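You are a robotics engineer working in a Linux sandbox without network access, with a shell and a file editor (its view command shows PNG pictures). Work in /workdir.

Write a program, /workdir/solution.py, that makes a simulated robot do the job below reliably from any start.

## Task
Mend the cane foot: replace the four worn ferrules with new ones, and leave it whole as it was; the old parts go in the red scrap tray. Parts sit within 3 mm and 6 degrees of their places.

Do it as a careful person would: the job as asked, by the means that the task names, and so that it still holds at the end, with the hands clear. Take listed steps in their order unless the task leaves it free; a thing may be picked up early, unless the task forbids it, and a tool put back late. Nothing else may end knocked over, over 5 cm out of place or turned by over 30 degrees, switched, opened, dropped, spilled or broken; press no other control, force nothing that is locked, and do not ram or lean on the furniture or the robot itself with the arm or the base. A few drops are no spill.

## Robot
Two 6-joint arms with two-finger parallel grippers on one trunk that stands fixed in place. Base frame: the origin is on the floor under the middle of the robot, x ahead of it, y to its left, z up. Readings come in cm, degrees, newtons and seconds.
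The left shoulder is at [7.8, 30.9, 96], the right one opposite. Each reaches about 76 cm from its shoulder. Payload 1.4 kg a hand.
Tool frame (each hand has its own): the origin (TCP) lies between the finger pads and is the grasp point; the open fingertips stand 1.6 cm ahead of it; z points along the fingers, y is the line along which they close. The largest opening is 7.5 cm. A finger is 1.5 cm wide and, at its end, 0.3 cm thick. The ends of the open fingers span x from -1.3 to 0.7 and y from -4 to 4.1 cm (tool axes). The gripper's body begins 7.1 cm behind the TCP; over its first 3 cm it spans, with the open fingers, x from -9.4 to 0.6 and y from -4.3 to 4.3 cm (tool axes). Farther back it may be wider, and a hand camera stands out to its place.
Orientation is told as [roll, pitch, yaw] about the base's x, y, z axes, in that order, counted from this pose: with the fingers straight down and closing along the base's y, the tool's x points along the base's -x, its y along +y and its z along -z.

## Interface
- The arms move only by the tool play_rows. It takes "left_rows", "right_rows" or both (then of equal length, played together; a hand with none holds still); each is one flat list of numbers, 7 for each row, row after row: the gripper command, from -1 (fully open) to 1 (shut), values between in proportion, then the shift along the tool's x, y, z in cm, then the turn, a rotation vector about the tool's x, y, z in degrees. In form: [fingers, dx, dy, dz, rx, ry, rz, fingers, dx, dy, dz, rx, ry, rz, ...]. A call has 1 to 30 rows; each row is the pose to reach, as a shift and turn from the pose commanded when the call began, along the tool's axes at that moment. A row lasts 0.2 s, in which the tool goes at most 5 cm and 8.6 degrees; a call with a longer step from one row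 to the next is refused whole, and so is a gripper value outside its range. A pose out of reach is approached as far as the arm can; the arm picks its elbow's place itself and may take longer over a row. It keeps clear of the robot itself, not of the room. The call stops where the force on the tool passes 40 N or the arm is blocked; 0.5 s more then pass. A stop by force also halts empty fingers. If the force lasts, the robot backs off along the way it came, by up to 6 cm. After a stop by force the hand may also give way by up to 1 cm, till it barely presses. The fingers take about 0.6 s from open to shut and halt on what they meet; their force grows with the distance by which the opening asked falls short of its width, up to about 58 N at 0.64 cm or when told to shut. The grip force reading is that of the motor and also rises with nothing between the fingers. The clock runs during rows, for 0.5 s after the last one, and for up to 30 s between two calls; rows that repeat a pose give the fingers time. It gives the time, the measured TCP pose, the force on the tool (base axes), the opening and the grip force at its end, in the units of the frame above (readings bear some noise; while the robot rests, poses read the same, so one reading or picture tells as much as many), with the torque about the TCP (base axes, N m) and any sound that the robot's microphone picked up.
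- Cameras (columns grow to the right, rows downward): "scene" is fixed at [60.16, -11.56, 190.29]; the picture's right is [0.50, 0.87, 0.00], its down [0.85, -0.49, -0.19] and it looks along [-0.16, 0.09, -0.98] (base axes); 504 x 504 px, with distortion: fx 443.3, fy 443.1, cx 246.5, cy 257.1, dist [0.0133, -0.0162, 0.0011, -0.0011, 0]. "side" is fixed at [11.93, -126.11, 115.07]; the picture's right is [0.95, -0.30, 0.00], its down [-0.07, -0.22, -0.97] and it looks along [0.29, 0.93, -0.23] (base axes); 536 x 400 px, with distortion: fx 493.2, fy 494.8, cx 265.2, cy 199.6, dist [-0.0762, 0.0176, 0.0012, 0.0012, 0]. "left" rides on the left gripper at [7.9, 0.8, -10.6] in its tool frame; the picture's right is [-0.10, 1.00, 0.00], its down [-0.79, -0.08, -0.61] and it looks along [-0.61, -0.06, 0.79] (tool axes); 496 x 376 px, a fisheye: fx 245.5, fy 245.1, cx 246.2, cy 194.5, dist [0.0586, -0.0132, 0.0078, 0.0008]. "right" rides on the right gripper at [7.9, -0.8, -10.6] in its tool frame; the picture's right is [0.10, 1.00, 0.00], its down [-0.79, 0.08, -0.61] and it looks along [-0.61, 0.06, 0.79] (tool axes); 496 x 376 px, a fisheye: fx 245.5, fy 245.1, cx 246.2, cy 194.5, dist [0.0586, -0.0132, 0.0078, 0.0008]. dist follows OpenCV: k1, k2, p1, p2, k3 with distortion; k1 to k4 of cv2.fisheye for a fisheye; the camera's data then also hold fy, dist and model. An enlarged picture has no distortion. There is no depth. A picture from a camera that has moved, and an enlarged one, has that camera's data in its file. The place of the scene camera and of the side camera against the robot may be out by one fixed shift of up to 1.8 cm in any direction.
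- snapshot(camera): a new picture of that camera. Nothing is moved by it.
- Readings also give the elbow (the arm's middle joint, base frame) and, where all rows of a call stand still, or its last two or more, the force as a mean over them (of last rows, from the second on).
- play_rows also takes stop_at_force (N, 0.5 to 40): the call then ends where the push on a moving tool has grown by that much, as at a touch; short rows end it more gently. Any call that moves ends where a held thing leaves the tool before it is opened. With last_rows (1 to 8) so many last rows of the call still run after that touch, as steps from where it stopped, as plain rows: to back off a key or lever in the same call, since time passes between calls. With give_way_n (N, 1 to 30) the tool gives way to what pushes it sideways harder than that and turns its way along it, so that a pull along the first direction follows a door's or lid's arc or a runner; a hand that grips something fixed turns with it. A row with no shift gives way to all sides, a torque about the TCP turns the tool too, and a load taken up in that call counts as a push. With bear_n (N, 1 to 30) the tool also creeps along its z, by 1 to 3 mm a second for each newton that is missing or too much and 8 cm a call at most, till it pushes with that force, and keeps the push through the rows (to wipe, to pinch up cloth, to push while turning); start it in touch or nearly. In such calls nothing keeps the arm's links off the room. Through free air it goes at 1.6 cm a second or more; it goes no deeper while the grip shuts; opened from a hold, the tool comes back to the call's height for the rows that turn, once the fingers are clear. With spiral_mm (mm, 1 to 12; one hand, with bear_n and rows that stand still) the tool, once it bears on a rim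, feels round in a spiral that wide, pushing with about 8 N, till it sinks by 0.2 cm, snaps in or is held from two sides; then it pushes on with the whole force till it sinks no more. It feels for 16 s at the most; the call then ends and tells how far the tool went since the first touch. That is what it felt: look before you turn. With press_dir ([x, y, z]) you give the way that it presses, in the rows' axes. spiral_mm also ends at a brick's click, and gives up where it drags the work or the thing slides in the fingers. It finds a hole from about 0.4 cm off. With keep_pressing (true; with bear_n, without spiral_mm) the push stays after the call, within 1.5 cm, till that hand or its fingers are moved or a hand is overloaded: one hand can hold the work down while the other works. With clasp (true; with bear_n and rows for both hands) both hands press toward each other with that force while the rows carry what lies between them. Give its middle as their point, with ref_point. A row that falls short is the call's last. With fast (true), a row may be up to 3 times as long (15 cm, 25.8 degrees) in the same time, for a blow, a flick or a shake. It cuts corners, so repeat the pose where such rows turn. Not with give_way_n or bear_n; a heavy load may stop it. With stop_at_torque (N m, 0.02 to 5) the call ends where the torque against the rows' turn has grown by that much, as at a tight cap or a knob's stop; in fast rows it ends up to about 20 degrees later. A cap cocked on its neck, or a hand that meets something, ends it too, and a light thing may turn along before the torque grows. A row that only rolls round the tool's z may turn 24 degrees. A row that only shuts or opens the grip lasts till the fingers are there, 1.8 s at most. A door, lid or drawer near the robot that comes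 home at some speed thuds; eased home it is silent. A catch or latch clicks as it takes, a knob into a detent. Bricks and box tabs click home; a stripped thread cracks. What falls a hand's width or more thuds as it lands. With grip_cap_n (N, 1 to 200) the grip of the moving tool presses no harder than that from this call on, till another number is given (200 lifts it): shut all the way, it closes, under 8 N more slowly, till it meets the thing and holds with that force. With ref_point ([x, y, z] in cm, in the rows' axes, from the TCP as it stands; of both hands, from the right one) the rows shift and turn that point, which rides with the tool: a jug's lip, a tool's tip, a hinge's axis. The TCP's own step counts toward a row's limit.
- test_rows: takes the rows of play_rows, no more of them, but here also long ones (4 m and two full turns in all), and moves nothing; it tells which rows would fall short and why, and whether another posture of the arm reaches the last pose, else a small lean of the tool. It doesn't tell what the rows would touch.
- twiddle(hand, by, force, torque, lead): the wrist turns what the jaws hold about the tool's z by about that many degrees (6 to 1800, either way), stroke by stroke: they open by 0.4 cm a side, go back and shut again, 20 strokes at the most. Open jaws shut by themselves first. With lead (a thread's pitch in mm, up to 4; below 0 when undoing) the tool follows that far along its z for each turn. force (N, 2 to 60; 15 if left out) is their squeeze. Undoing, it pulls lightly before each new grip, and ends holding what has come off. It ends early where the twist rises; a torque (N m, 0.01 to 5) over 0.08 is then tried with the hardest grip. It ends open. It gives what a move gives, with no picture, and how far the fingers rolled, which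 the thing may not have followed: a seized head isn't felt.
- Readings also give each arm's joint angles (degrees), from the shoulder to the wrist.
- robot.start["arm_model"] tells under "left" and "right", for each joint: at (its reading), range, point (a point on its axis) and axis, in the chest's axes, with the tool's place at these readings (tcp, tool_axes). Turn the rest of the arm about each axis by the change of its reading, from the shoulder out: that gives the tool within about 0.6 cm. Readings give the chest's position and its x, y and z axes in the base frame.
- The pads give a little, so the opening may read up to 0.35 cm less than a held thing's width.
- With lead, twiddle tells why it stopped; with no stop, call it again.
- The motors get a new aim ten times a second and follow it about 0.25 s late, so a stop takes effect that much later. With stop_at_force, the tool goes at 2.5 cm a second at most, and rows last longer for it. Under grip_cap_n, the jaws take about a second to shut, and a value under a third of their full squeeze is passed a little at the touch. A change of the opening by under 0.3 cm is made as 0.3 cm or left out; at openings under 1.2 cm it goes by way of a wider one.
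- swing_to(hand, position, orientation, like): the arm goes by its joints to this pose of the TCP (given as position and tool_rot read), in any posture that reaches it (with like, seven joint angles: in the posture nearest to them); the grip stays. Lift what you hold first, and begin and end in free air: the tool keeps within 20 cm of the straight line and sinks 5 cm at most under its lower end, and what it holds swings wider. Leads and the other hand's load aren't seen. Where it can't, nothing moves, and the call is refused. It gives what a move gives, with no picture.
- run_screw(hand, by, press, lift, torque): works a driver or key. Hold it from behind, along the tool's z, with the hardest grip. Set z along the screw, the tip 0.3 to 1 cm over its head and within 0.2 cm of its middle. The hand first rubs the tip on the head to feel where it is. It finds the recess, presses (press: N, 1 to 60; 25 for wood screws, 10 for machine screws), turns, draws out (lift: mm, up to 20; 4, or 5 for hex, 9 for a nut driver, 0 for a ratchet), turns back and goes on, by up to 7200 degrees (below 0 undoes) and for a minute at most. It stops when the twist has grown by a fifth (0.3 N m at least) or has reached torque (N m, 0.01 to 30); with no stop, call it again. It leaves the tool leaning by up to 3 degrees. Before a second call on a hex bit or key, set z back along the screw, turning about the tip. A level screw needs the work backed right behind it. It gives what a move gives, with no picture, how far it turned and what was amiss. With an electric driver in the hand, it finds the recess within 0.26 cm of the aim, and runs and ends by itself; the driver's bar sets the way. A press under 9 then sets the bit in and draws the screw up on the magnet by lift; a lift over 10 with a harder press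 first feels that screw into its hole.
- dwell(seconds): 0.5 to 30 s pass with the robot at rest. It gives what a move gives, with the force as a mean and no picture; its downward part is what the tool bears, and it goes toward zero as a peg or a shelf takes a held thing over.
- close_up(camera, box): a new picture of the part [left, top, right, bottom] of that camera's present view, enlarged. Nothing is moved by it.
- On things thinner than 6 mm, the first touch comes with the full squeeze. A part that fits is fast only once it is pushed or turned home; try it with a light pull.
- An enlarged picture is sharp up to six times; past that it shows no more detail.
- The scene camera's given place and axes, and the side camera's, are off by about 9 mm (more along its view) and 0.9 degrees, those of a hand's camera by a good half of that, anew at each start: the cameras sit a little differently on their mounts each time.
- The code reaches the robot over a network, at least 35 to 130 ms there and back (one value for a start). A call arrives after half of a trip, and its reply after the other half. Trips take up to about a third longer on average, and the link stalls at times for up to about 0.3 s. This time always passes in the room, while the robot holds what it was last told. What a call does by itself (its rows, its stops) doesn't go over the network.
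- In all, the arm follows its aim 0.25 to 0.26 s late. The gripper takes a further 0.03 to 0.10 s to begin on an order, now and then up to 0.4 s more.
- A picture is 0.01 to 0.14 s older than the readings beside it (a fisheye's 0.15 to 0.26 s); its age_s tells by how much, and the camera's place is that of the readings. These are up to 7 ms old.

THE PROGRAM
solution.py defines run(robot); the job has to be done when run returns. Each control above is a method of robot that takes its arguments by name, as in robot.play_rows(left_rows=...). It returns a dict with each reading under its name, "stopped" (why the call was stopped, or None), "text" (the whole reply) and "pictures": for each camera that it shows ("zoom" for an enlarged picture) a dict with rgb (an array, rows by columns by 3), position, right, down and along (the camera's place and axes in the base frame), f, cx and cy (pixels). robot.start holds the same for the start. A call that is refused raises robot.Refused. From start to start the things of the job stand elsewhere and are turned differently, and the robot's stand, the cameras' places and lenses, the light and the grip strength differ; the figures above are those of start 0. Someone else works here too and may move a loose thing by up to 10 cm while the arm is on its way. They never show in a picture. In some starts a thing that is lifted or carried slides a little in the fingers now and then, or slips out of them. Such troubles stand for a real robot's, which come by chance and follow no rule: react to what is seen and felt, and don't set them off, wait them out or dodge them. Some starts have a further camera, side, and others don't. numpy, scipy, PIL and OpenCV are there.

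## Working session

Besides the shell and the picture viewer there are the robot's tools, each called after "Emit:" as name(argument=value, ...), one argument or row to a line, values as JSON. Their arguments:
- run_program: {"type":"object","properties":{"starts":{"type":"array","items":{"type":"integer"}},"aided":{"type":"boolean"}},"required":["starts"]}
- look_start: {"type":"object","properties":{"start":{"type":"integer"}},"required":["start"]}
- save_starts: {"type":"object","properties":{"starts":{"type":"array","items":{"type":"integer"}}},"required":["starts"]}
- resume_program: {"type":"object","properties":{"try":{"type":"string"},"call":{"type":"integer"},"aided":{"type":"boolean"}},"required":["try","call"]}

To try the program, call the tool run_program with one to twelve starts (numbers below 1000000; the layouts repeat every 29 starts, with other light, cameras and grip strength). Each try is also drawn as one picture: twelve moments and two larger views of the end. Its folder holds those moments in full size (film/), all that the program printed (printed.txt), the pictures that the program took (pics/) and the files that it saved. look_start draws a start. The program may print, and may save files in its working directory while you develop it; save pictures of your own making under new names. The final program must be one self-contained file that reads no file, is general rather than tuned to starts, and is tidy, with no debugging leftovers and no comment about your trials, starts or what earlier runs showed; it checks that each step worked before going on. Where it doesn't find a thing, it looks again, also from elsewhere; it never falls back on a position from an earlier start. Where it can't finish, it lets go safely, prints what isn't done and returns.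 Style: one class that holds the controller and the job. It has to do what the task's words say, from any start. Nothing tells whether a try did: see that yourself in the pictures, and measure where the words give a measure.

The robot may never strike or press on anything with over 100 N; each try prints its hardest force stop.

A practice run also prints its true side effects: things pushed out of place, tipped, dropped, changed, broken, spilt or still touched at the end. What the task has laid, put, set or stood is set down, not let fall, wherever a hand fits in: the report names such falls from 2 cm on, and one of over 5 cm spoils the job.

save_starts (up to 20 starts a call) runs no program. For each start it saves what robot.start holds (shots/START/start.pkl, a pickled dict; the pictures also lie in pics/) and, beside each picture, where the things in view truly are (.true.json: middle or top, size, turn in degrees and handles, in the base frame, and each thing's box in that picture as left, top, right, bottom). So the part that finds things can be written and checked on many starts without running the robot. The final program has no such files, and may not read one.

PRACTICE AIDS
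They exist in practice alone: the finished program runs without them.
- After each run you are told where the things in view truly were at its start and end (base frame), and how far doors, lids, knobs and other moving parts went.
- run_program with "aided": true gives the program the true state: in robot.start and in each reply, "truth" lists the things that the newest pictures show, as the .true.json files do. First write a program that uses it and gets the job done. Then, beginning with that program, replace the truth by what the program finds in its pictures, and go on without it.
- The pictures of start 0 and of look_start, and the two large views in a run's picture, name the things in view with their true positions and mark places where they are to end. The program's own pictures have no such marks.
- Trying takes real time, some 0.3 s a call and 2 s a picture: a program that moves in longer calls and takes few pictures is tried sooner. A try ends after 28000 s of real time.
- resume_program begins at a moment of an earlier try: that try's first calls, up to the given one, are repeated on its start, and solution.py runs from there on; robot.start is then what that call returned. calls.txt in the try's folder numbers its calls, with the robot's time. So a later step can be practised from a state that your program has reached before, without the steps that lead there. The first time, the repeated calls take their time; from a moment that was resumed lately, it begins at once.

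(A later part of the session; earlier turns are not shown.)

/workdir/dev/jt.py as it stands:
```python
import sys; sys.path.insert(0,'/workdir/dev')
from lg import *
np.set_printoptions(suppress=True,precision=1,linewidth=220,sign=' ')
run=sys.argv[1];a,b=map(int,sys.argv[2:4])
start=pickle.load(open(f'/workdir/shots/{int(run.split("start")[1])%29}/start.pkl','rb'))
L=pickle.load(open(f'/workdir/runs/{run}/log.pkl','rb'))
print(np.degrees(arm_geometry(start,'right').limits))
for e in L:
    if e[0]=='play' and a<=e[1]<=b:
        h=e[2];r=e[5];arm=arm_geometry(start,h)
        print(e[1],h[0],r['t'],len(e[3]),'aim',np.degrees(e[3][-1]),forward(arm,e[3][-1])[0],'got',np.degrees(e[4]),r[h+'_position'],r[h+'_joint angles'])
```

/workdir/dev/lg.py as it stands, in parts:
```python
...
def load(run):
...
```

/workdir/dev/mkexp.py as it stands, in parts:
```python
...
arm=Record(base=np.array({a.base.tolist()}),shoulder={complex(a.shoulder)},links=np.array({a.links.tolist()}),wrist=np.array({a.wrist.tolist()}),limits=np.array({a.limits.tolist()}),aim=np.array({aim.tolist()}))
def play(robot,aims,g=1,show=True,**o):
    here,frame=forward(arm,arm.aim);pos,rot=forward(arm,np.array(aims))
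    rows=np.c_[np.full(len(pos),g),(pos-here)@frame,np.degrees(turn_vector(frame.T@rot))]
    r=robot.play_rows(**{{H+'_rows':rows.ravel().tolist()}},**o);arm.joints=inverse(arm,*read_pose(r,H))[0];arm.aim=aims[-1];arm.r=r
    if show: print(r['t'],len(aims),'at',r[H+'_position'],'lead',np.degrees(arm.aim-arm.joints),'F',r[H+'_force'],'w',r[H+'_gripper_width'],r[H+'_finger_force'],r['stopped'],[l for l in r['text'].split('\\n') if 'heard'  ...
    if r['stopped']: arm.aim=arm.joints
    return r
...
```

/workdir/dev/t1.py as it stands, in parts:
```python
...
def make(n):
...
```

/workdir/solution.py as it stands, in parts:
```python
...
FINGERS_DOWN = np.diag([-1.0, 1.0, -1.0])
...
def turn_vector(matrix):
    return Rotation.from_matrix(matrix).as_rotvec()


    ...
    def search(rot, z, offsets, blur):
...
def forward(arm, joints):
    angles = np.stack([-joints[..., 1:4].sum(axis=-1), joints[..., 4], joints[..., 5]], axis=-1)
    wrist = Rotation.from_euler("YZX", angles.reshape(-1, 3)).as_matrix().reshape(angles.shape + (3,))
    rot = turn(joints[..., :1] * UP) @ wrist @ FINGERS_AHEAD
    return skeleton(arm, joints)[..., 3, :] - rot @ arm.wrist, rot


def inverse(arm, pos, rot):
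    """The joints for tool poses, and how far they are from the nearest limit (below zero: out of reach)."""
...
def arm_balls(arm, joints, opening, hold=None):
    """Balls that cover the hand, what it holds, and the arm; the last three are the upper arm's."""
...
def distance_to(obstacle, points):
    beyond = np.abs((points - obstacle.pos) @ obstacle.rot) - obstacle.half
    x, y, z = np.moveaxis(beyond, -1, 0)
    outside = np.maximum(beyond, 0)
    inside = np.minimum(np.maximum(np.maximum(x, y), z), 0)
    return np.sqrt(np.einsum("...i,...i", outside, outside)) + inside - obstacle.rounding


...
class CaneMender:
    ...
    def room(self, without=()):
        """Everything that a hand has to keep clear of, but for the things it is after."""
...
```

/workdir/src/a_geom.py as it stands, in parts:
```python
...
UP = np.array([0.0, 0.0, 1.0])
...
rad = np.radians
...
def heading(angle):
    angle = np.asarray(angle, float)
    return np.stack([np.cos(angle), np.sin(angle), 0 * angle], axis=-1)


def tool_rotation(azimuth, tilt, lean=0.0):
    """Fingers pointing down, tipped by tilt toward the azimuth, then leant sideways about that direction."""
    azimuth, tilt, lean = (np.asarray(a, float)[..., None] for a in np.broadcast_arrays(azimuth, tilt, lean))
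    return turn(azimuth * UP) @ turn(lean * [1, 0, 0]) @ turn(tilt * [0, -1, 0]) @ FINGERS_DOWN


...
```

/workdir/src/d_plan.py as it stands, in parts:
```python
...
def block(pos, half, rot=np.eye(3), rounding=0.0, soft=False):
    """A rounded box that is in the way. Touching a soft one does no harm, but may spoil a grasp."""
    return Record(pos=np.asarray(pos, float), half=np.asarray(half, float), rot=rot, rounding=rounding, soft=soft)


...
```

```bash
cd /workdir && echo 43; sed -n '/^seize/,/^survey/p' runs/026_start43/trace.txt | cut -c1-170 | head -12; echo 33; sed -n '/^fetch #68/,/^survey/p;/^press_home #214/,/^survey/p' runs/026_start33/trace.txt | cut -c1-170; echo 50; sed -n '/^put_on #161/,/^lay_down/p' runs/026_start50/trace.txt | cut -c1-170
```

```text
43
seize #8 t10 [ 55.19 -31.71  84.42]
    9 t12 r at [ 54.74 -31.84  91.  ] t 18 az 0 miss [-0.11 -0.13  0.4 ] F [-8.0, 0.3, -1.1] w 7.5
      fit#10 ferrule 0.79 at [ 55.05 -31.76  84.64] d [-0.14 -0.04  0.22] axis [-0.05 -0.    1.  ]
    11 t15 r at [ 54.69 -31.83  88.46] t 21 az 0 miss [ 0.04 -0.07 -0.34] F [3.1, 0.9, 2.3] w 4.8
    12 t18 r at [ 54.53 -31.84  88.51] t 20 az -0 miss [-0.12 -0.08 -0.29] F [4.2, 0.0, 2.2] w 4.8
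    13 t20 r at [ 54.29 -31.69  87.86] t 20 az 0 miss [-0.36  0.07 -0.94] F [4.6, 0.9, 0.7] w 4.8
Trouble: the right hand doesn't get over a ferrule
recover #13 t20
    15 t22 r at [ 53.94 -31.62  91.15] t 19 az 0 miss [-0.36  0.02 -0.72] F [-0.5, 0.8, -3.9] w 4.8 touch
survey #15 t22
seize #20 t25 [ 55.19 -31.71  84.42]
    21 t32 r at [ 54.37 -31.51  91.26] t 21 az -30 miss [-0.53  0.03  0.68] F [-11.3, -0.7, -2.7] w 7.5
33
fetch #68 t101 [29.62 30.13 75.28] [40.71 20.21 84.23]
plan_pick #68 t101 [29.62 30.13 75.28] [40.71 20.21 84.23]
   -> left hold [0.71 0.   1.23] [-0.87 -0.   -0.5 ] cpu 3.7
    69 t116 l at [28.64 30.89 80.78] t -22 az 127 miss [-0.3  -0.14 -0.36] F [0.0, -1.3, 3.5] w 7.49
      loose#70 0.89 at [28.5 30.  74.6] d [-1.12 -0.13 -0.69] axis [-0.58  0.79  0.17]
    71 t117 l at [28.13 30.81 80.09] t -22 az 127 miss [ 0.28 -0.08  1.59] F [1.1, -2.0, 2.8] w 4.75
    72 t119 l at [27.39 30.92 79.43] t -20 az 126 miss [-0.46  0.03  0.93] F [-0.9, 2.2, 2.1] w 4.75
    73 t120 l at [27.09 30.71 79.07] t -20 az 126 miss [-0.76 -0.18  0.57] F [-0.3, 2.0, 3.5] w 4.75
    74 t122 l at [26.89 30.55 78.92] t -20 az 126 miss [-0.96 -0.34  3.42] F [-1.2, 1.4, 3.6] w 4.75 touch
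Trouble: the left hand shut on 0.0 cm, which is no ferrule
recover #75 t125
    78 t128 l at [26.4  30.15 81.82] t -20 az 126 miss [-0.04 -0.08 -0.46] F [-0.6, 0.3, -2.9] w 5.04 touch
survey #78 t128
press_home #214 t398 [52.65  8.11 84.23]
seize #214 t398 [52.65  8.11 84.23]
    215 t400 l at [53.29  8.06 90.73] t 25 az -22 miss [ 0.94 -0.18  0.35] F [-12.0, 5.2, -2.9] w 7.49
      fit#216 ferrule 0.95 at [52.17  8.34 84.28] d [-0.53  0.4   0.02] axis [ 0.02 -0.05  1.  ]
    217 t402 l at [52.52  7.81 89.28] t 23 az -23 miss [ 0.63 -0.6   0.84] F [1.4, 0.7, 3.1] w 4.79
    218 t404 l at [52.5   8.03 89.25] t 23 az -22 miss [ 0.61 -0.38  0.81] F [0.8, 0.1, 2.8] w 4.79
    219 t407 l at [52.45  8.04 89.33] t 23 az -22 miss [ 0.56 -0.37  0.89] F [-0.4, 0.3, 1.9] w 4.79
Trouble: the left hand doesn't get over a ferrule
recover #219 t407
    221 t409 l at [51.04  5.53 90.82] t 23 az -26 miss [-0.44 -1.5  -1.05] F [-0.2, 0.2, -3.6] w 4.79 touch
survey #221 t409
50
put_on #161 t327 [ 49.64 -21.27  84.33]
    163 t336 r at [ 48.74 -22.03  91.48] t 59 az 30 miss [-0.08 -0.18 -0.17] F [0.1, 0.0, 3.9] w 2.96
      fit#164 ferrule 0.96 at [ 49.96 -21.26  90.46] d [0.62 0.42 0.11] axis [-0.01 -0.01  1.  ]
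      fit#164 rod 0.83 at [ 49.82 -21.12  85.18] d [0.39 0.38 0.06] axis [ 0.03 -0.04  1.  ]
    165 t338 r at [ 48.71 -21.95  88.91] t 58 az 30 miss [ 0.02 -0.   -0.01] F [-0.3, 0.3, 4.3] w 2.96
      fit#166 ferrule 0.88 at [ 49.82 -21.2   87.88] d [-0.03 -0.02  0.  ] axis [ 0.02 -0.02  1.  ]
      fit#166 rod 0.87 at [ 49.64 -21.3   85.12] d [-0.18 -0.18 -0.06] axis [ 0.03 -0.03  1.  ]
    167 t341 r at [ 48.61 -22.01  89.  ] t 58 az 30 miss [0.03 0.16 0.14] F [0.1, 0.1, 3.7] w 2.96
      fit#168 ferrule 0.92 at [ 49.71 -21.22  87.94] d [-0.01  0.    0.  ] axis [ 0.03 -0.03  1.  ]
      fit#168 rod 0.87 at [ 49.64 -21.31  85.18] d [ 0.01 -0.01  0.06] axis [ 0.03 -0.03  1.  ]
    169 t344 r at [ 48.56 -22.03  88.96] t 58 az 30 miss [-0.04  0.15  0.04] F [0.9, 0.0, 3.2] w 2.96
      fit#170 ferrule 0.92 at [ 49.67 -21.23  87.91] d [0.01 0.   0.  ] axis [ 0.03 -0.04  1.  ]
      fit#170 rod 0.86 at [ 49.63 -21.31  85.13] d [-0.01 -0.01 -0.05] axis [ 0.03 -0.03  1.  ]
    171 t347 r at [ 48.63 -22.26  88.81] t 58 az 30 miss [ 0.04 -0.08 -0.07] F [-0.1, -0.3, 2.5] w 2.96
      fit#172 ferrule 0.89 at [ 49.72 -21.49  87.74] d [ 0.  0. -0.] axis [ 0.03 -0.03  1.  ]
      fit#172 rod 0.87 at [ 49.7  -21.32  85.2 ] d [ 0.07 -0.01  0.08] axis [ 0.03 -0.03  1.  ]
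    173 t348 r at [ 48.76 -22.24  88.15] t 58 az 30 miss [0.13 0.02 0.18] F [-0.2, 0.5, 4.5] w 2.96 touch
    174 t353 r at [ 49.33 -21.86  87.87] t 61 az 31 miss [0.79 0.45 1.4 ] F [-6.9, -0.1, 3.5] w 2.96 touch
      fit#175 ferrule 0.73 at [ 50.18 -21.22  86.88] d [-0.3  -0.16  0.02] axis [0.16 0.04 0.99]
    176 t358 r at [ 49.03 -21.86  87.24] t 62 az 32 miss [0.16 0.25 0.83] F [-10.6, -1.8, 3.6] w 3.12 touch
      fit#177 ferrule 0.76 at [ 49.99 -21.1   86.26] d [ 0.08  0.06 -0.  ] axis [0.13 0.   0.99]
    179 t362 r at [ 49.7  -22.17  91.47] t 63 az 30 miss [ 0.24 -0.02  0.29] F [0.0, -0.1, -4.7] w 5.03
press_home #179 t362 [ 49.64 -21.27  84.33]
seize #179 t362 [ 49.64 -21.27  84.33]
    180 t365 r at [ 49.24 -21.51  90.8 ] t 12 az 15 miss [-0.04 -0.15  0.25] F [0.2, -1.1, 1.6] w 7.49
      fit#181 ferrule 0.90 at [ 49.89 -21.18  86.24] d [0.46 0.31 1.92] axis [0.09 0.04 0.99]
    182 t367 r at [ 49.84 -21.07  90.74] t 7 az 15 miss [0.19 0.16 0.25] F [7.9, 1.7, 1.3] w 4.8
    183 t369 r at [ 49.57 -21.16  90.4 ] t 6 az 15 miss [-0.08  0.07 -0.09] F [7.3, 3.0, 1.8] w 4.8
    184 t372 r at [ 49.88 -21.22  87.77] t 7 az 15 miss [0.23 0.01 0.28] F [-0.2, 1.2, 2.5] w 4.8 touch
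    186 t374 r at [ 49.84 -21.2   87.59] t 7 az 15 miss [0.73 0.16 2.24] F [-0.1, 0.9, 9.4] w 3.08 touch
    187 t376 r at [ 49.82 -21.27  87.65] t 7 az 15 miss [ 0.25 -0.03  0.96] F [-11.4, -1.9, -5.1] w 3.08 touch
      STOP 189 stopped in row 7 (right hand): the arm was blocked; the commanded pose is now the measured one []
    189 t379 r at [ 49.79 -21.17  87.54] t 7 az 15 miss [0.22 0.07 0.85] F [-3.6, -0.3, 0.2] w 3.08 touch
    190 t382 r at [ 49.43 -21.13  86.3 ] t 6 az 15 miss [2.84 0.56 6.76] F [-0.6, -1.5, 32.4] w 3.08 touch
      STOP 193 stopped in row 6 (right hand): the arm was blocked; the commanded pose is now the measured one []
    193 t385 r at [ 49.73 -21.2   87.15] t 7 az 15 miss [ 5.01  0.81 10.79] F [-9.4, -1.4, -1.9] w 3.08 touch
    195 t388 r at [ 50.66 -21.24  90.46] t 10 az 15 miss [-0.   -0.06 -0.26] F [0.5, 0.4, -3.2] w 3.08 touch
pull_off #195 t388 [ 49.64 -21.27  84.33] [-0.11  0.    1.27]
    196 t390 r at [ 51.89 -21.15  95.48] t 17 az 15 miss [-0.08 -0.04 -0.16] F [0.9, -0.2, 2.4] w 3.08 touch
    197 t392 r at [ 50.67 -21.25  96.69] t 10 az 15 miss [ 0.01 -0.01  0.23] F [-11.7, -4.1, -4.7] w 3.08 touch
Trouble: a new ferrule doesn't hold on its leg
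recover #197 t392
lay_down #199 t395 [ 49.64 -21.27  84.33]
```

```bash
cd /workdir && python dev/jt.py 026_start43 3 27 | cut -c1-230; python dev/jt.py 026_start33 68 78 | cut -c1-230;  python dev/jt.py 026_start33 214 232 | tail -n +3| cut -c1-230
```

```text
[[-148.   -28.  -161.2 -101.8  -88.  -118. ]
 [ 173.   178.    11.8   74.2   88.   118. ]]
5 r 8.2 10 aim [ -1.3  72.5 -79.1 -70.6   1.   -2.2] [ 42.  -30.7  93.9] got [ -1.2  72.7 -79.8 -70.8   0.6  -1.5] [41.55, -30.71, 93.7] [-1.2, 17.1, 0.0, 93.8, 57.0, 89.4, -1.5]
7 r 9.7 3 aim [ -2.5  67.9 -81.4 -65.3  -0.1  -2.6] [ 42.8 -31.8  90.1] got [ -1.9  68.5 -80.5 -66.1   0.4  -1.9] [42.94, -31.25, 90.92] [-1.9, 21.4, 0.0, 94.3, 52.4, 89.6, -1.9]
9 r 12.5 6 aim [ -2.6  45.1 -45.1 -73.1   1.2  -2.7] [ 54.6 -32.   90.4] got [ -2.2  45.3 -44.3 -73.6   0.7  -2.3] [54.74, -31.84, 91.0] [-2.2, 44.5, 0.0, 58.3, 59.6, 89.3, -2.3]
11 r 15.1 9 aim [ -2.6  48.8 -57.6 -60.9   0.4  -2.5] [ 54.5 -32.3  87.9] got [ -2.3  48.8 -56.5 -61.6   1.1  -2.1] [54.69, -31.83, 88.46] [-2.4, 41.1, 0.0, 70.4, 47.9, 88.9, -2.1]
12 r 17.5 9 aim [ -2.5  49.  -57.5 -61.1   0.3  -2.5] [ 54.4 -32.3  88.1] got [ -2.3  48.8 -56.3 -62.2   0.9  -1.8] [54.53, -31.84, 88.51] [-2.3, 41.1, 0.0, 70.2, 48.4, 89.1, -1.8]
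13 r 19.9 9 aim [ -2.5  49.2 -57.5 -61.    0.3  -2.6] [ 54.5 -32.2  88.3] got [ -2.1  48.9 -57.9 -61.    0.8  -2.1] [54.29, -31.69, 87.86] [-2.1, 41.0, 0.0, 71.8, 47.2, 89.2, -2.1]
15 r 22.1 4 aim [ -2.2  50.9 -49.9 -70.3   0.9  -2.1] [ 54.2 -31.7  92.9] got [ -2.1  49.4 -51.1 -69.4   0.9  -2.1] [53.94, -31.62, 91.15] [-2.0, 40.5, 0.0, 65.1, 55.6, 89.1, -2.1]
16 r 25.1 12 aim [-45.4 109.1 -95.3 -85.8  -0.5   0.6] [ 20.7 -45.1 102.8] got [-45.  108.6 -94.8 -84.9  -0.1  -0. ] [21.27, -45.36, 102.88] [-45.1, -18.7, 0.0, 108.6, 71.2, 90.1, 0.0]
21 r 32.0 13 aim [ -0.6  47.7 -49.3 -69.2 -10.5  28.3] [ 55.2 -31.5  90.8] got [ -0.8  49.9 -51.8 -69.   -9.9  27.7] [54.37, -31.51, 91.26] [-0.8, 40.0, 0.0, 65.8, 55.2, 99.9, 27.8]
23 r 34.5 8 aim [ -0.9  49.2 -57.8 -61.  -10.9  27.2] [ 54.9 -31.9  88.2] got [ -0.5  49.5 -57.1 -61.7 -10.4  27.8] [54.96, -31.42, 88.79] [-0.5, 40.4, 0.0, 71.0, 48.0, 100.5, 27.8]
24 r 36.1 5 aim [ -0.9  48.2 -62.9 -54.6 -10.1  27.1] [ 54.8 -31.7  85.3] got [ -0.7  49.1 -61.7 -55.8 -10.4  27.5] [55.09, -31.64, 86.59] [-0.7, 40.8, 0.0, 75.6, 42.0, 100.4, 27.5]
25 r 37.8 2 aim [ -0.9  48.2 -62.9 -54.6 -10.1  27.1] [ 54.8 -31.7  85.3] got [ -0.9  49.2 -62.1 -55.7 -10.7  27.2] [54.94, -31.91, 86.49] [-0.9, 40.8, 0.0, 75.8, 42.0, 100.7, 27.2]
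26 r 40.8 12 aim [ -1.3  54.  -59.1 -51.8 -11.2  26.9] [ 58.5 -32.4  92.9] got [ -0.9  55.3 -59.3 -50.8 -11.8  26.8] [58.79, -32.32, 93.99] [-0.9, 34.6, 0.0, 73.2, 37.1, 101.8, 26.9]
27 r 42.3 4 aim [ -1.3  50.3 -46.8 -72.5 -10.2  27.7] [ 55. -32.  94.] got [ -1.1  52.  -48.8 -71.2 -10.6  27.2] [54.81, -31.97, 94.4] [-1.0, 37.9, 0.0, 62.7, 57.4, 100.6, 27.3]
[[-148.   -28.  -161.2 -101.8  -88.  -118. ]
 [ 173.   178.    11.8   74.2   88.   118. ]]
69 l 115.5 26 aim [  29.8   85.  -140.3  -33.2  -23.   -99. ] [ 28.5  30.8  80.6] got [  29.3   85.6 -139.5  -34.1  -22.2  -98.1] [28.64, 30.89, 80.78] [-29.4, 4.5, 0.0, 153.3, 20.3, 67.8, 98.0]
71 l 117.2 7 aim [  28.9   80.4 -143.6  -25.2  -21.   -98.5] [ 27.5  30.4  78.2] got [  29.6   84.8 -141.2  -31.7  -21.9  -98.1] [28.13, 30.81, 80.09] [-29.6, 5.2, 0.0, 155.0, 17.9, 68.1, 98.0]
72 l 119.0 6 aim [  28.6   79.5 -144.5  -24.3  -20.1  -98.4] [ 26.8  30.2  77.6] got [  29.6   84.6 -142.3  -30.9  -20.   -97.3] [27.39, 30.92, 79.43] [-29.7, 5.5, 0.0, 156.1, 17.1, 70.0, 97.2]
73 l 120.5 5 aim [  28.2   78.6 -144.9  -23.4  -20.2  -98.6] [ 26.6  29.9  77.3] got [  29.6   83.6 -142.7  -30.3  -20.1  -97.3] [27.09, 30.71, 79.07] [-29.5, 6.4, 0.0, 156.5, 16.5, 70.0, 97.3]
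74 l 121.5 6 aim [  27.9   67.7 -146.1  -11.4  -20.3  -98.9] [ 26.4  29.7  74.2] got [  29.4   83.3 -142.9  -30.2  -20.   -97.4] [26.89, 30.55, 78.92] [-29.5, 6.7, 0.0, 156.7, 16.4, 69.9, 97.3]
75 l 125.2 2 aim [  27.9   67.7 -146.1  -11.4  -20.3  -98.9] [ 26.4  29.7  74.2] got [  29.6   83.  -143.1  -30.2  -20.1  -97.6] [26.71, 30.48, 78.8] [-29.7, 7.1, 0.0, 156.9, 16.4, 69.9, 97.5]
77 l 127.3 2 aim [  29.    81.  -144.2  -27.9  -19.9  -98. ] [ 26.2  30.   78. ] got [  29.3   81.6 -143.7  -28.6  -20.1  -97.5] [26.44, 30.23, 78.28] [-29.2, 8.4, 0.0, 157.5, 14.8, 69.9, 97.6]
78 l 128.5 3 aim [  28.7   92.9 -140.6  -42.4  -19.8  -97.9] [ 26.7  30.2  82.1] got [  29.1   92.3 -141.2  -41.6  -20.1  -97.7] [26.4, 30.15, 81.82] [-29.1, -2.3, 0.0, 155.0, 27.7, 69.9, 97.6]
214 l 397.7 5 aim [-26.9  66.8 -93.  -12.7   1.7   0.8] [ 51.7   7.5  90.7] got [-25.3  64.7 -89.4 -15.9   2.8   0.4] [52.94, 8.73, 90.3] [25.3, 25.3, 0.0, 103.2, 2.1, 92.8, -0.4]
215 l 399.5 6 aim [-26.6  46.  -51.3 -60.7  -0.   -3.8] [ 51.7   6.8  88.9] got [-25.1  45.  -45.6 -64.2   1.5  -3.2] [53.29, 8.06, 90.73] [25.1, 45.1, 0.0, 59.4, 50.4, 91.5, 3.1]
217 l 402.1 9 aim [-28.6  45.  -54.1 -58.9   2.   -3.4] [ 50.5   6.1  86.8] got [-26.4  44.1 -47.1 -63.9   3.3  -2.5] [52.52, 7.81, 89.28] [26.3, 45.9, 0.0, 60.8, 50.1, 93.3, 2.5]
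218 l 404.4 9 aim [-28.4  45.3 -54.3 -58.8   2.   -3.3] [ 50.6   6.3  86.9] got [-26.1  44.1 -47.  -64.2   3.3  -2.6] [52.5, 8.03, 89.25] [26.1, 45.9, 0.0, 60.8, 50.4, 93.3, 2.6]
219 l 406.8 9 aim [-28.4  45.5 -54.5 -58.7   2.   -3.2] [ 50.6   6.3  87. ] got [-26.3  44.1 -46.8 -64.5   3.6  -2.6] [52.45, 8.04, 89.33] [26.2, 45.9, 0.0, 60.6, 50.8, 93.6, 2.6]
221 l 408.7 3 aim [-29.4  46.5 -44.6 -67.6   2.7  -2.3] [ 51.    5.3  92.3] got [-29.3  45.  -45.1 -66.9   3.1  -2.5] [51.04, 5.53, 90.82] [29.3, 44.9, 0.0, 59.1, 52.9, 93.0, 2.5]
222 l 411.5 11 aim [ -42.2  110.2 -100.4  -82.    -1.5    1.1] [  21.3   15.7  100.9] got [-41.9 109.7 -99.6 -81.5  -1.1   0.5] [21.77, 15.51, 101.08] [41.8, -19.7, 0.0, 113.4, 67.8, 88.9, -0.5]
227 l 418.0 11 aim [-24.3  45.  -46.7 -63.9 -12.2  27.7] [ 53.1   7.1  90.4] got [-24.4  46.1 -47.8 -64.5 -11.6  27.1] [52.46, 7.39, 90.65] [24.4, 43.7, 0.0, 61.9, 50.5, 78.4, -27.1]
229 l 420.7 9 aim [-25.4  42.6 -49.8 -62.6  -9.9  25.8] [ 51.7   7.2  86.7] got [-25.   44.  -49.3 -63.1  -9.3  26.4] [52.2, 7.62, 88.12] [25.0, 45.9, 0.0, 63.2, 49.2, 80.7, -26.4]
230 l 423.0 9 aim [-25.1  41.8 -48.9 -63.5  -9.9  26. ] [ 51.8   7.6  86.4] got [-24.8  43.2 -48.3 -64.2  -9.2  26.6] [52.19, 7.89, 87.82] [24.7, 46.8, 0.0, 62.2, 50.3, 80.7, -26.7]
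231 l 425.6 10 aim [-24.8  41.5 -48.  -64.4  -9.9  26. ] [ 51.9   7.7  86.6] got [-24.6  42.7 -47.  -65.2  -9.2  26.9] [52.36, 8.05, 88.03] [24.5, 47.2, 0.0, 60.9, 51.3, 80.8, -26.9]
232 l 427.1 5 aim [-24.4  40.6 -52.5 -58.8  -9.9  25.9] [ 52.1   8.1  83.9] got [-24.4  41.8 -52.  -59.4  -9.4  26.7] [52.34, 8.19, 85.08] [24.3, 48.2, 0.0, 65.9, 45.5, 80.6, -26.7]
```

```bash
cd /workdir && python dev/jt.py 026_start33 190 214 | tail -n +3| cut -c1-150; python dev/jt.py 026_start44 439 443 | tail -n +3| cut -c1-230;  python dev/jt.py 026_start44 846 849 | tail -n +3| cut -c1-230; cat dev/mkexp.py; grep -n "test_rows" -r dev/*.py | head -5; head -3 runs/026_start33/calls.txt | cut -c1-200
```

```text
190 l 346.8 5 aim [ -4.9  57.2 -62.8 -70.7   2.2  -0.1] [ 48.7  27.   91.4] got [ -3.4  54.4 -58.2 -74.3   2.8  -1.5] [49.16, 28.18, 91.38] [3.3, 35.6
191 l 355.9 18 aim [  63.4   72.7 -114.4  -53.9   10.1   82.3] [ 11.2  56.4  81.6] got [  63.6   75.  -113.2  -58.     9.8   79.4] [10.93, 55.89, 83.0
193 l 358.8 8 aim [  63.5   69.4 -117.8  -48.6   12.4   82.8] [ 10.   55.6  79.4] got [  64.1   73.7 -116.7  -52.9   12.9   81.6] [9.69, 55.87, 81.66]
194 l 360.7 7 aim [  63.9   68.5 -116.9  -48.7   12.9   83.3] [  9.9  56.1  79.3] got [  64.7   72.8 -116.   -52.8   13.5   82.2] [9.44, 56.29, 81.55]
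195 l 362.7 7 aim [  64.1   67.6 -116.2  -48.8   13.1   83.4] [  9.9  56.3  79.1] got [  64.9   72.  -115.5  -52.6   13.8   82.2] [9.41, 56.57, 81.43]
196 l 364.4 6 aim [  64.4   61.3 -116.7  -42.2   13.2   85.1] [  9.8  56.7  76.1] got [  65.1   66.2 -116.7  -45.8   13.7   82.8] [9.41, 56.74, 78.35]
197 l 366.6 2 aim [  64.4   61.3 -116.7  -42.2   13.2   85.1] [  9.8  56.7  76.1] got [  65.    65.8 -116.6  -45.8   13.6   82.8] [9.42, 56.68, 78.2] 
198 l 368.1 5 aim [  64.4   74.5 -114.3  -54.8   13.1   85.5] [ 10.1  57.2  82.8] got [  65.    76.7 -114.2  -58.1   13.6   83.1] [9.34, 56.42, 83.94]
200 l 376.8 37 aim [-26.7  61.6 -84.6 -22.4   1.8  -1.3] [ 52.2   7.3  89.2] got [-24.8  61.7 -79.7 -27.2   2.9  -0.4] [53.84, 8.82, 91.34] [24.8, 28.
202 l 379.6 9 aim [-28.1  62.4 -94.6 -10.1   2.8  -1.9] [ 50.8   6.9  86.5] got [-25.8  62.8 -90.1 -14.9   4.4  -1. ] [52.66, 8.73, 88.49] [25.8, 27.2
204 l 382.2 9 aim [ -29.3   64.6 -100.1   -3.6    3.6   -2.2] [ 49.8   6.5  86.7] got [-27.   65.2 -95.9  -8.5   5.   -1.2] [51.66, 8.27, 88.52] [27.0
206 l 385.2 11 aim [-29.3  64.4 -99.   -5.4   3.2  -2.7] [ 49.7   6.4  86.6] got [-27.1  65.  -94.7 -10.2   4.7  -1.8] [51.68, 8.05, 88.7] [27.0, 25.0
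208 l 388.3 11 aim [-28.9  63.8 -96.9  -8.9   2.3  -3.1] [ 49.7   6.4  86.5] got [-26.7  64.5 -92.5 -13.6   3.4  -2.2] [51.63, 8.02, 88.7] [26.6, 25.5
210 l 389.9 4 aim [-28.9  62.6 -97.8  -6.8   2.2  -3.1] [ 49.7   6.4  85.6] got [-26.7  63.5 -93.5 -11.7   3.3  -2.2] [51.59, 8.01, 87.77] [26.7, 26.5
211 l 394.8 22 aim [-27.5  61.1 -97.1  -5.1   2.2  -0.6] [ 50.9   7.3  85.2] got [-26.1  62.1 -95.3  -7.8   2.9  -0.9] [51.86, 8.35, 86.47] [26.1, 27.
213 l 396.2 2 aim [-27.5  61.1 -97.1  -5.1   2.2  -0.6] [ 50.9   7.3  85.2] got [-26.   62.1 -95.   -7.8   3.   -0.7] [52.04, 8.41, 86.62] [26.0, 27.9
214 l 397.7 5 aim [-26.9  66.8 -93.  -12.7   1.7   0.8] [ 51.7   7.5  90.7] got [-25.3  64.7 -89.4 -15.9   2.8   0.4] [52.94, 8.73, 90.3] [25.3, 25.3,
439 l 548.3 5 aim [-25.9  65.1 -75.  -70.   -3.5   3.4] [ 39.7  12.8  91.2] got [-25.6  63.8 -75.9 -69.4  -3.1   3.9] [39.56, 13.21, 90.01] [25.6, 26.1, 0.0, 89.7, 55.6, 86.9, -3.9]
441 l 560.8 26 aim [  33.6   74.4 -137.6  -40.6  -35.9  -77.8] [ 26.   27.4  81.3] got [  30.3   73.4 -133.7  -43.7  -33.5  -71.8] [26.31, 27.22, 81.31] [-30.3, 16.6, 0.0, 147.5, 29.7, 56.5, 71.9]
443 l 563.0 4 aim [  30.5   84.1 -130.4  -56.4  -33.6  -71.9] [ 26.8  27.5  85.8] got [  30.4   83.2 -131.   -55.9  -33.5  -72. ] [26.4, 27.26, 85.42] [-30.4, 6.9, 0.0, 144.8, 42.1, 56.5, 72.0]
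846 l 1091.0 5 aim [-31.5  42.2 -39.7 -63.9  -1.1  -2.7] [ 52.1   1.1  91.7] got [-31.3  40.5 -40.5 -63.2  -1.2  -2.4] [52.02, 1.38, 89.72] [31.3, 49.5, 0.0, 54.3, 49.5, 88.9, 2.5]
848 l 1102.4 28 aim [  33.5   74.6 -137.6  -40.5  -35.9  -78.1] [ 26.1  27.4  81.3] got [  30.6   73.1 -132.2  -43.6  -33.5  -73.8] [27.34, 27.85, 81.41] [-30.6, 16.9, 0.0, 145.9, 29.9, 56.5, 73.8]
"""python dev/mkexp.py RUN call hand body.py -> solution.py for resume_program"""
import sys,re;sys.path.insert(0,'/workdir/dev')
from lg import *
run,call,hand,body=sys.argv[1:5];call=int(call)
n=int(run.split('start')[1]);d=pickle.load(open(f'/workdir/shots/{n}/start.pkl','rb'));a=arm_geometry(d,hand)
V,F,P=load(run);aim=[p for p in P if p[1]<=call and p[2]==hand][-1][3][-1]
src=''.join(re.sub(r'^from \w_\w+ import \*\n','',open(f'/workdir/src/{m}.py').read()) for m in('a_geom','b_arm','c_scene','d_plan'))
src+=f'''
np.set_printoptions(suppress=True,linewidth=200,precision=1)
H={hand!r}
arm=Record(base=np.array({a.base.tolist()}),shoulder={complex(a.shoulder)},links=np.array({a.links.tolist()}),wrist=np.array({a.wrist.tolist()}),limits=np.array({a.limits.tolist()}),aim=np.array({aim.tolist()}))
def play(robot,aims,g=1,show=True,**o):
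    here,frame=forward(arm,arm.aim);pos,rot=forward(arm,np.array(aims))
    rows=np.c_[np.full(len(pos),g),(pos-here)@frame,np.degrees(turn_vector(frame.T@rot))]
    r=robot.play_rows(**{{H+'_rows':rows.ravel().tolist()}},**o);arm.joints=inverse(arm,*read_pose(r,H))[0];arm.aim=aims[-1];arm.r=r
    if show: print(r['t'],len(aims),'at',r[H+'_position'],'lead',np.degrees(arm.aim-arm.joints),'F',r[H+'_force'],'w',r[H+'_gripper_width'],r[H+'_finger_force'],r['stopped'],[l for l in r['text'].split('\\n') if 'heard' in l])
    if r['stopped']: arm.aim=arm.joints
    return r
'''+open(body).read()
open('/workdir/solution.py','w').write(src)
1 2.6 s play_rows
2 4.8 s play_rows
3 4.8 s snapshot
```

```bash
cd /workdir && cp solution.py /tmp/solution_026.py && sed -n 66,80p runs/026_start33/calls.txt | tr '\n' ';'; cat > /tmp/body.py <<'EOF'
def run(robot):
    import time
    pos,rot=forward(arm,arm.aim)
    def test(P,R):
        rows=np.c_[np.full(len(P),0.),(P-pos)@rot,np.degrees(turn_vector(rot.T@R))]
        t=time.time();r=robot.test_rows(**{H+'_rows':rows.ravel().tolist()})
        print(f'{time.time()-t:.1f}',{k:v for k,v in r.items() if k!='pictures' and not k.startswith(('left','right','chest'))})
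    test(pos+np.outer(np.arange(1,7),[0,0,-1]),np.tile(rot,(6,1,1)))
    test(pos+np.outer([1,2,3,4,5,6,7,8],[-1,0,0]),np.tile(rot,(8,1,1)))
    test(pos+np.array([[10,0,5.]]),np.tile(rot,(1,1,1)))
    test(np.array([[50,10,90.],[26,30,76],[50,10,90],[100,10,90],[50,10,90]]),np.array([FINGERS_DOWN,rot,FINGERS_DOWN,FINGERS_DOWN,FINGERS_DOWN]))
    aims=inverse(arm,pos+np.outer(np.arange(1,6),[-.3,0,-1]),np.tile(rot,(5,1,1)))[0]
    r=play(robot,aims,g=0);print(r['text'])
    r=play(robot,aims[-1:],g=0);print(r['text'])
EOF
python dev/mkexp.py 026_start33 69 left /tmp/body.py
```

```text
66 103.8 s close_up;67 104.4 s close_up;68 105.5 s close_up;69 115.5 s play_rows;70 115.5 s close_up;71 117.2 s play_rows;72 119.0 s play_rows;73 120.5 s play_rows;74 121.5 s play_rows;75 125.2 s play_rows;76 126.0 s swing_to;77 127.3 s play_rows;78 128.5 s play_rows;79 134.7 s play_rows;80 134.7 s snapshot;
```

Emit:
resume_program(
  try="026_start33",
  call=69,
  aided=true,
)

```text
start 33: the program ran to its end; ended at 117 s after 6 calls; force stops 0; side effects: none; picture: runs/033_start33/film.png
truly, at the start (base frame, cm): new ferrule middle [8.9, 57.0, 76.0], turned 89.0 degrees; new ferrule middle [23.6, 62.5, 75.4], turned -174.0 degrees; new ferrule middle [22.0, 45.8, 75.4], turned -53.0 degrees; new ferrule middle [28.9, 29.8, 75.4], turned -102.0 degrees; worn ferrule middle [40.3, 19.8, 84.4], turned -45.0 degrees; worn ferrule middle [48.8, 28.3, 84.4], turned -45.0 degrees; worn ferrule middle [52.3, 7.8, 84.4], turned -45.0 degrees; worn ferrule middle [60.8, 16.3, 84.4], turned -45.0 degrees; red scrap tray top [56.1, 31.7, 74.4], turned -115.0 degrees; peg board middle [15.0, 52.3, 75.3], turned -41.0 degrees; scrap tray middle [56.1,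 31.7, 75.7], turned -115.0 degrees
truly, at the end (base frame, cm): new ferrule middle [8.9, 57.0, 76.0], turned 89.0 degrees; new ferrule middle [23.6, 62.5, 75.4], turned -174.0 degrees; new ferrule middle [22.0, 45.8, 75.4], turned -53.0 degrees; new ferrule middle [28.9, 29.8, 75.4], turned -102.0 degrees; worn ferrule middle [62.0, 27.3, 76.4], turned -67.0 degrees; worn ferrule middle [54.5, 33.8, 76.4], turned -47.0 degrees; worn ferrule middle [51.2, 38.9, 76.4], turned -51.0 degrees; worn ferrule middle [59.2, 31.9, 76.4], turned -38.0 degrees; red scrap tray top [56.1, 31.8, 74.4], turned -115.0 degrees; peg board middle [15.0, 52.3, 75.3], turned -41.0 degrees; scrap tray middle [56.1, 31.8, 75.7], turned -115.0 degrees; cane leaflet middle [66.1, 53.9, 87.3], turned -46.0 degrees
 'foot_top_z': [74.4, 78.4]}, {'name': 'red scrap tray', 'top': [56.1, 31.8, 74.4], 'size': [14.0, 19.0], 'yaw': -115.0}, {'name': 'peg board', 'centre': [15.0, 52.3, 75.3], 'size': [12.5, 12.5, 2.6], 'yaw': -41.0, 'tilt': 0, 'foot_top_z': [74.0, 76.6]}, {'name': 'scrap tray', 'centre': [56.1, 31.8, 75.7], 'size': [15.0, 20.0, 3.5], 'yaw': -115.0, 'tilt': 0, 'foot_top_z': [74.0, 77.5]}, {'name': 'cane leaflet', 'centre': [66.1, 53.9, 87.3], 'size': [42.0, 19.3, 26.5], 'yaw': -46.0, 'tilt': 0, 'foot_top_z': [74.0, 100.5]}]}
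116.6 5 at [28.0, 30.79, 79.12] lead [  2.2 -11.1  -3.6  14.1  -0.8   1.7] F [1.6, -1.1, 2.5] w 3.78 0.0 None []
t: 116.6
left_position: [28.0, 30.79, 79.12]
left_tool_rot: [2.3, 22.2, 128.3]
left_force: [1.6, -1.1, 2.5]
left_wrist_torque: [0.01, 0.09, 0.01]
left_gripper_width: 3.78
left_finger_force: 0.0
left_joint angles: [-30.0, 8.5, 0.0, 155.3, 15.3, 67.7, 98.1]
left_elbow: [11.08, 32.9, 122.1]
left hand out of reach, approached as far as the arm can: row 2 (row 2: the arm would meet the robot's body; short by 0.4 cm and 0.0 degrees)
right_position: [24.31, -40.61, 102.47]
right_tool_rot: [0.4, -17.4, -31.4]
right_force: [0.8, -0.7, -0.5]
right_wrist_torque: [0.0, 0.02, -0.02]
right_gripper_width: 7.49
right_finger_force: 0.0
right_joint angles: [-30.4, -18.6, 0.0, 109.3, 71.8, 89.9, 1.0]
right_elbow: [0.48, -26.79, 121.0]
left joints allow a turn about the tool's z of: [240.0, -10.0]
chest position: [-0.01, 0.01, 95.98]
chest axes: [[1.0, 0.0, 0.0], [0.0, 1.0, 0.0], [0.0, 0.0, 1.0]]
stops so far: 2
117.3 1 at [28.14, 30.85, 79.12] lead [  2.3 -11.1  -3.5  13.6  -0.8   1.9] F [0.8, -1.4, 3.5] w 3.78 0.1 None []
t: 117.3
left_position: [28.14, 30.85, 79.12]
left_tool_rot: [1.8, 22.2, 128.2]
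left_force: [0.8, -1.4, 3.5]
left_mean force: [0.88, -1.53, 3.19]
left_wrist_torque: [0.03, 0.07, 0.0]
left_gripper_width: 3.78
left_finger_force: 0.1
left_joint angles: [-30.0, 8.5, 0.0, 155.3, 14.8, 67.7, 98.1]
left_elbow: [11.08, 32.9, 122.1]
right_position: [24.31, -40.61, 102.47]
right_tool_rot: [0.4, -17.4, -31.4]
right_force: [0.6, 0.1, -0.1]
right_mean force: [0.21, 0.04, -0.01]
right_wrist_torque: [0.01, 0.01, 0.02]
right_gripper_width: 7.49
right_finger_force: 0.1
right_joint angles: [-30.4, -18.6, 0.0, 109.3, 71.8, 89.9, 1.0]
right_elbow: [0.48, -26.79, 121.0]
left joints allow a turn about the tool's z of: [240.0, -10.0]
chest position: [-0.01, 0.01, 95.98]
chest axes: [[1.0, 0.0, 0.0], [0.0, 1.0, 0.0], [0.0, 0.0, 1.0]]
stops so far: 2
```

```bash
cd /workdir && cp /tmp/solution_026.py solution.py; head -4 runs/033_start33/printed.txt | sed "s/'truth.*//" | cut -c1-1500; ls runs | tail -20
```

```text
0.2 {'stopped': None, 'text': 'every row is in reach', 'every row is in reach': '', 
0.3 {'stopped': None, 'text': "left hand would fall short: row 1, 2, 3, 4, 5, 6, 7, 8 (row 1: the arm would meet the robot's body; short by 0.5 cm and 0.0 degrees; no clear posture reaches the last pose from here)", 
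0.2 {'stopped': None, 'text': 'every row is in reach', 'every row is in reach': '', 
0.4 {'stopped': None, 'text': 'left hand would fall short: row 1, 2, 3, 4, 5 (row 1: joint 4 at its end (1 is at the shoulder); short by 2.1 cm and 8.0 degrees; no clear posture reaches the last pose from here; it does with the tool turned by [-15.0, 0.0, 0.0] degrees about the base axes)', 
025_start19
025_start22
025_start23
025_start5
025_start6
025_start7
025_start8
026_start29
026_start30
026_start31
026_start33
026_start41
026_start43
026_start44
026_start45
026_start47
026_start50
026_start54
026_start57
033_start33
```

```bash
cd /workdir && cat > /tmp/body.py <<'EOF'
def run(robot):
    import re,pickle
    pos,rot=forward(arm,arm.aim);rng=np.random.default_rng(1);out=[]
    while len(out)<420:
        b=rad(rng.uniform(-75,85));R=tool_rotation(rng.uniform(-np.pi,np.pi),rad(rng.uniform(0,62)),rad(rng.normal(0,5)));z=rng.choice([76,76,81,rng.uniform(76,95)])
        P=arm.base+np.outer(np.linspace(38,12,27),heading(b))+z*UP
        J,m=inverse(arm,P,np.tile(R,(27,1,1)));ok=m>rad(3)
        if ok.sum()<8: continue
        a=np.argmax(ok);e=a+(np.argmin(ok[a:]) if not ok[a:].all() else len(ok)-a)
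        if e-a<8 or np.linalg.norm((P[e-1]-arm.base)[:2])>24: continue
        via=np.linspace(np.r_[arm.aim[0],rad([70,-95,-60,0,0])],J[a],3)[:2]
        Pv,Rv=forward(arm,via)
        PP=np.vstack([Pv,P[a:e]]);RR=np.vstack([Rv,np.tile(R,(e-a,1,1))])
        rows=np.c_[np.full(len(PP),0.),(PP-pos)@rot,np.degrees(turn_vector(rot.T@RR))]
        try: t=robot.test_rows(**{H+'_rows':rows.ravel().tolist()})['text']
        except robot.Refused as x: t='refused '+str(x)
        out.append((J[a:e],t))
    pickle.dump((vars(arm),out),open('rays.pkl','wb'))
    print(len(out))
EOF
python dev/mkexp.py 026_start33 69 left /tmp/body.py
```

```text
(no output)
```

Emit:
resume_program(
  try="026_start33",
  call=69,
  aided=true,
)

```text
start 33: the program ran to its end; ended at 132 s after 420 calls; force stops 0; side effects: none; picture: runs/034_start33/film.png
truly, at the start (base frame, cm): new ferrule middle [8.9, 57.0, 76.0], turned 89.0 degrees; new ferrule middle [23.6, 62.5, 75.4], turned -174.0 degrees; new ferrule middle [22.0, 45.8, 75.4], turned -53.0 degrees; new ferrule middle [28.9, 29.8, 75.4], turned -102.0 degrees; worn ferrule middle [40.3, 19.8, 84.4], turned -45.0 degrees; worn ferrule middle [48.8, 28.3, 84.4], turned -45.0 degrees; worn ferrule middle [52.3, 7.8, 84.4], turned -45.0 degrees; worn ferrule middle [60.8, 16.3, 84.4], turned -45.0 degrees; red scrap tray top [56.1, 31.7, 74.4], turned -115.0 degrees; peg board middle [15.0, 52.3, 75.3], turned -41.0 degrees; scrap tray middle [56.1, 31.7, 75.7], turned -115.0 degrees
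truly, at the end (base frame, cm): new ferrule middle [8.9, 57.0, 76.0], turned 89.0 degrees; new ferrule middle [23.6, 62.5, 75.4], turned -174.0 degrees; new ferrule middle [22.0, 45.8, 75.4], turned -53.0 degrees; new ferrule middle [28.9, 29.8, 75.4], turned -102.0 degrees; worn ferrule middle [62.0, 27.3, 76.4], turned -67.0 degrees; worn ferrule middle [54.5, 33.8, 76.4], turned -47.0 degrees; worn ferrule middle [51.2, 38.9, 76.4], turned -51.0 degrees; worn ferrule middle [59.2, 31.9, 76.4], turned -38.0 degrees; red scrap tray top [56.1, 31.8, 74.4], turned -115.0 degrees; peg board middle [15.0, 52.3, 75.3], turned -41.0 degrees; scrap tray middle [56.1, 31.8, 75.7], turned -115.0 degrees; cane leaflet middle [66.1, 53.9, 87.3], turned -46.0 degrees
420
```

```bash
cd /workdir && cp /tmp/solution_026.py solution.py; cat > /tmp/rays.py <<'EOF'
import sys,re,pickle,collections;sys.path.insert(0,'dev')
from t1 import *
j=make(33);arm=j.arms[0]
_,out=pickle.load(open('runs/034_start33/rays.pkl','rb'))
C=collections.Counter();B=[];F=[]
for J,t in out:
    m=re.search(r'\(row (\d+): ([^;]*);',t)
    if not m: C[t[:40]]+=1; F+=list(J) if t.startswith('every') else []; continue
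    k=int(m[1])-3;C[m[2],k>0]+=1
    if k>0 and 'body' in m[2]: B.append(J[k]);F+=list(J[:k])
print(C)
B,F=np.array(B),np.array(F)
beam=j.room().blocks[0]
def g(J):
    c,r=arm_balls(arm,J,5.0);return distance_to(beam,c[:,:-3])-r[:-3],c
gb,cb=g(B);gf,_=g(F)
print('gap at first blocked',np.percentile(gb.min(1),[0,5,25,50,75,95,100]),'free',np.percentile(gf.min(1),[0,1,5,25]))
print(collections.Counter(gb.argmin(1)-gb.shape[1]-3))
for k in np.argsort(-gb.min(1))[:22]:
    i=gb[k].argmin();print(gb[k,i].round(1),i-gb.shape[1]-3,cb[k,i],np.degrees(B[k]).round(),forward(arm,B[k])[0],'cam',cb[k,-11])
pickle.dump((B,F),open('/tmp/BF.pkl','wb'))
EOF
python /tmp/rays.py
```

```text
Counter({("the arm would meet the robot's body", True): 277, ('joint 6 at its end (1 is at the shoulder)', False): 104, ("the arm would meet the robot's body", False): 21, 'every row is in reach': 18})
gap at first blocked [-5.77 -5.04 -0.79  1.74  3.48  5.79  6.76] free [-5.77 -5.05 -2.76  4.07]
Counter({np.int64(-11): 158, np.int64(-8): 25, np.int64(-34): 23, np.int64(-10): 17, np.int64(-23): 13, np.int64(-19): 9, np.int64(-20): 7, np.int64(-16): 6, np.int64(-15): 4, np.int64(-35): 3, np.int64(-17): 2, np.int64(-18): 2, np.int64(-24): 2, np.int64(-37): 2, np.int64(-33): 1, np.int64(-30): 1, np.int64(-26): 1, np.int64(-21): 1})
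6.8 -23 [14.61 46.06 82.28] [  59.   72. -127.  -41.  -13.   91.] [16.92 49.1  76.  ] cam [ 7.59 55.95 85.53]
6.7 -20 [17.56 46.44 86.43] [  69.   75. -131.  -35.  -16.   98.] [14.73 51.29 76.  ] cam [ 4.11 56.93 84.96]
6.6 -20 [18.   46.19 87.39] [  72.   70. -128.  -40.  -33.  107.] [18.37 49.39 76.  ] cam [ 6.37 56.94 80.9 ]
6.5 -34 [16.3  45.09 81.61] [  63.   76. -134.  -29.    4.  -86.] [19.27 48.79 76.  ] cam [27.31 43.19 87.35]
6.5 -18 [18.03 45.8  84.83] [  54.   74. -132.  -33.   -1.   81.] [15.38 49.91 76.  ] cam [ 7.18 54.21 87.8 ]
6.4 -19 [16.04 46.66 86.17] [  48.   74. -129.  -38.   14. -115.] [21.98 47.91 76.  ] cam [32.94 43.98 85.45]
6.3 -34 [16.63 44.28 81.05] [  41.   64. -125.  -48.   42. -111.] [16.05 49.58 76.  ] cam [28.53 41.54 78.11]
6.3 -20 [18.23 45.66 86.94] [  77.   65. -138.  -15.  -59.   89.] [22.34 47.58 76.  ] cam [ 7.78 50.84 74.4 ]
6.1 -17 [20.48 43.49 85.44] [  37.   77. -133.  -32.   17.  -97.] [23.9  44.44 76.  ] cam [31.94 35.39 84.86]
6.0 -20 [14.48 46.5  87.77] [  86.   80. -142.  -23.  -36.   86.] [13.51 49.62 76.39] cam [-0.84 49.57 80.76]
6.0 -19 [ 6.66 46.34 84.57] [  79.   81. -141.  -25.    2. -109.] [13.6  50.65 76.  ] cam [22.75 51.15 87.87]
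5.9 -19 [ 4.29 46.4  85.92] [  83.   79. -137.  -36.    9. -105.] [ 9.89 49.63 76.  ] cam [20.69 51.31 86.27]
5.9 -20 [19.79 44.07 86.91] [  60.   73. -129.  -41.  -19.  102.] [18.12 48.37 76.  ] cam [ 8.84 56.93 84.1 ]
5.9 -15 [15.15 45.96 84.41] [  55.   75. -133.  -40.   36. -104.] [12.32 50.03 76.71] cam [25.51 44.32 80.99]
5.8 -20 [19.37 44.28 86.69] [  59.   72. -126.  -45.  -14.  106.] [17.25 48.91 76.  ] cam [ 9.55 58.2  84.91]
5.7 -23 [16.25 44.46 82.26] [  53.   80. -135.  -27.   -1.   60.] [16.31 49.44 76.86] cam [ 6.34 49.56 88.06]
5.6 -8 [24.14 40.16 97.21] [  29.   69. -137.  -15.   50.  -68.] [19.99 49.5  76.  ] cam [23.99 35.07 76.84]
5.6 -10 [22.4  43.54 91.76] [  40.   75. -137.  -23.   38.  -83.] [18.57 49.27 76.  ] cam [26.64 37.21 79.81]
5.5 -35 [ 5.73 44.63 92.8 ] [  81.  108. -124.  -71.    0.  -12.] [ 9.04 44.7  89.8 ] cam [  9.62  35.14 101.35]
5.4 -34 [16.84 44.13 82.61] [  62.   68. -125.  -46.    2.  -88.] [19.15 46.37 76.  ] cam [28.41 43.65 87.49]
5.4 -23 [18.11 42.61 81.71] [  46.   77. -134.  -33.  -18.   93.] [22.04 45.06 76.  ] cam [13.48 53.94 84.53]
5.4 -34 [14.15 45.43 84.84] [  46.   83. -133.  -44.   48. -110.] [13.71 51.67 81.  ] cam [26.35 43.71 82.37]
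```

```bash
cd /workdir && cat > /tmp/rays2.py <<'EOF'
import sys,re,pickle;sys.path.insert(0,'dev')
from t1 import *
from scipy.optimize import least_squares
j=make(33);arm=j.arms[0]
B,F=pickle.load(open('/tmp/BF.pkl','rb'))
print(arm.wrist)
def gap(p,J,K):
    pos,rot=forward(arm,J);S=p[4:].reshape(K,4)
    c=pos[:,None]+np.einsum('nij,kj->nki',rot,S[:,:3])
    lo=np.array([-20,-50,p[2]]);hi=np.array([p[0],p[1],p[3]])
    return distance_to(block((lo+hi)/2,(hi-lo)/2),c)-S[:,3]
rng=np.random.default_rng(0)
for K in (1,2,3,4):
    best=None
    for t in range(12):
        p0=np.r_[14,38,86,92,np.c_[rng.normal(-3,4,K),rng.normal(0,2,K),rng.uniform(-18,0,K),np.full(K,7.)].ravel()]
        r=least_squares(lambda p:np.r_[gap(p,B,K).min(1)+.4,.5*np.minimum(gap(p,F,K).min(1),0),.3*(p[:4]-p0[:4])],p0,loss='soft_l1',max_nfev=60)
        if best is None or r.cost<best.cost: best=r
    g=gap(best.x,B,K).min(1)
    print(K,round(best.cost,1),best.x[:4],best.x[4:].reshape(K,4).tolist().__repr__() and best.x[4:].reshape(K,4),np.percentile(g,[0,5,50,95,100]),np.percentile(gap(best.x,F,K).min(1),[0,1]))
EOF
OMP_NUM_THREADS=1 python /tmp/rays2.py
```

```text
[ -4.4   -0.01 -16.63]
1 351.0 [  7.68  35.17 119.    64.64] [[ -3.79  -0.09 -13.74  34.  ]] [-4.22 -2.33 -0.    5.23  8.72] [-3.87 -1.63]
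2 119.1 [29.97 56.54 79.89 84.41] [[-1.59 -0.25 -3.5   0.32]
 [ 7.71 -5.18  4.81 -0.96]] [-2.36 -0.78 -0.08  2.21  4.85] [-2.36 -1.06]
3 97.1 [14.44 41.51 82.23 85.83] [[  7.54  -2.11   2.63   0.03]
 [ -4.12   0.04  -5.25   8.66]
 [  7.8    0.77 -13.12   3.62]] [-2.85 -1.62 -0.35  1.25  7.72] [-2.03 -0.68]
4 91.8 [14.58 41.53 80.9  84.84] [[  8.25  -3.3    3.6   -0.25]
 [  8.15   0.76 -12.18   3.61]
 [ -1.01   1.85   0.14   5.  ]
 [ -4.11   0.06  -6.37   8.55]] [-2.67 -1.39 -0.36  1.24  7.76] [-1.9  -0.58]
```

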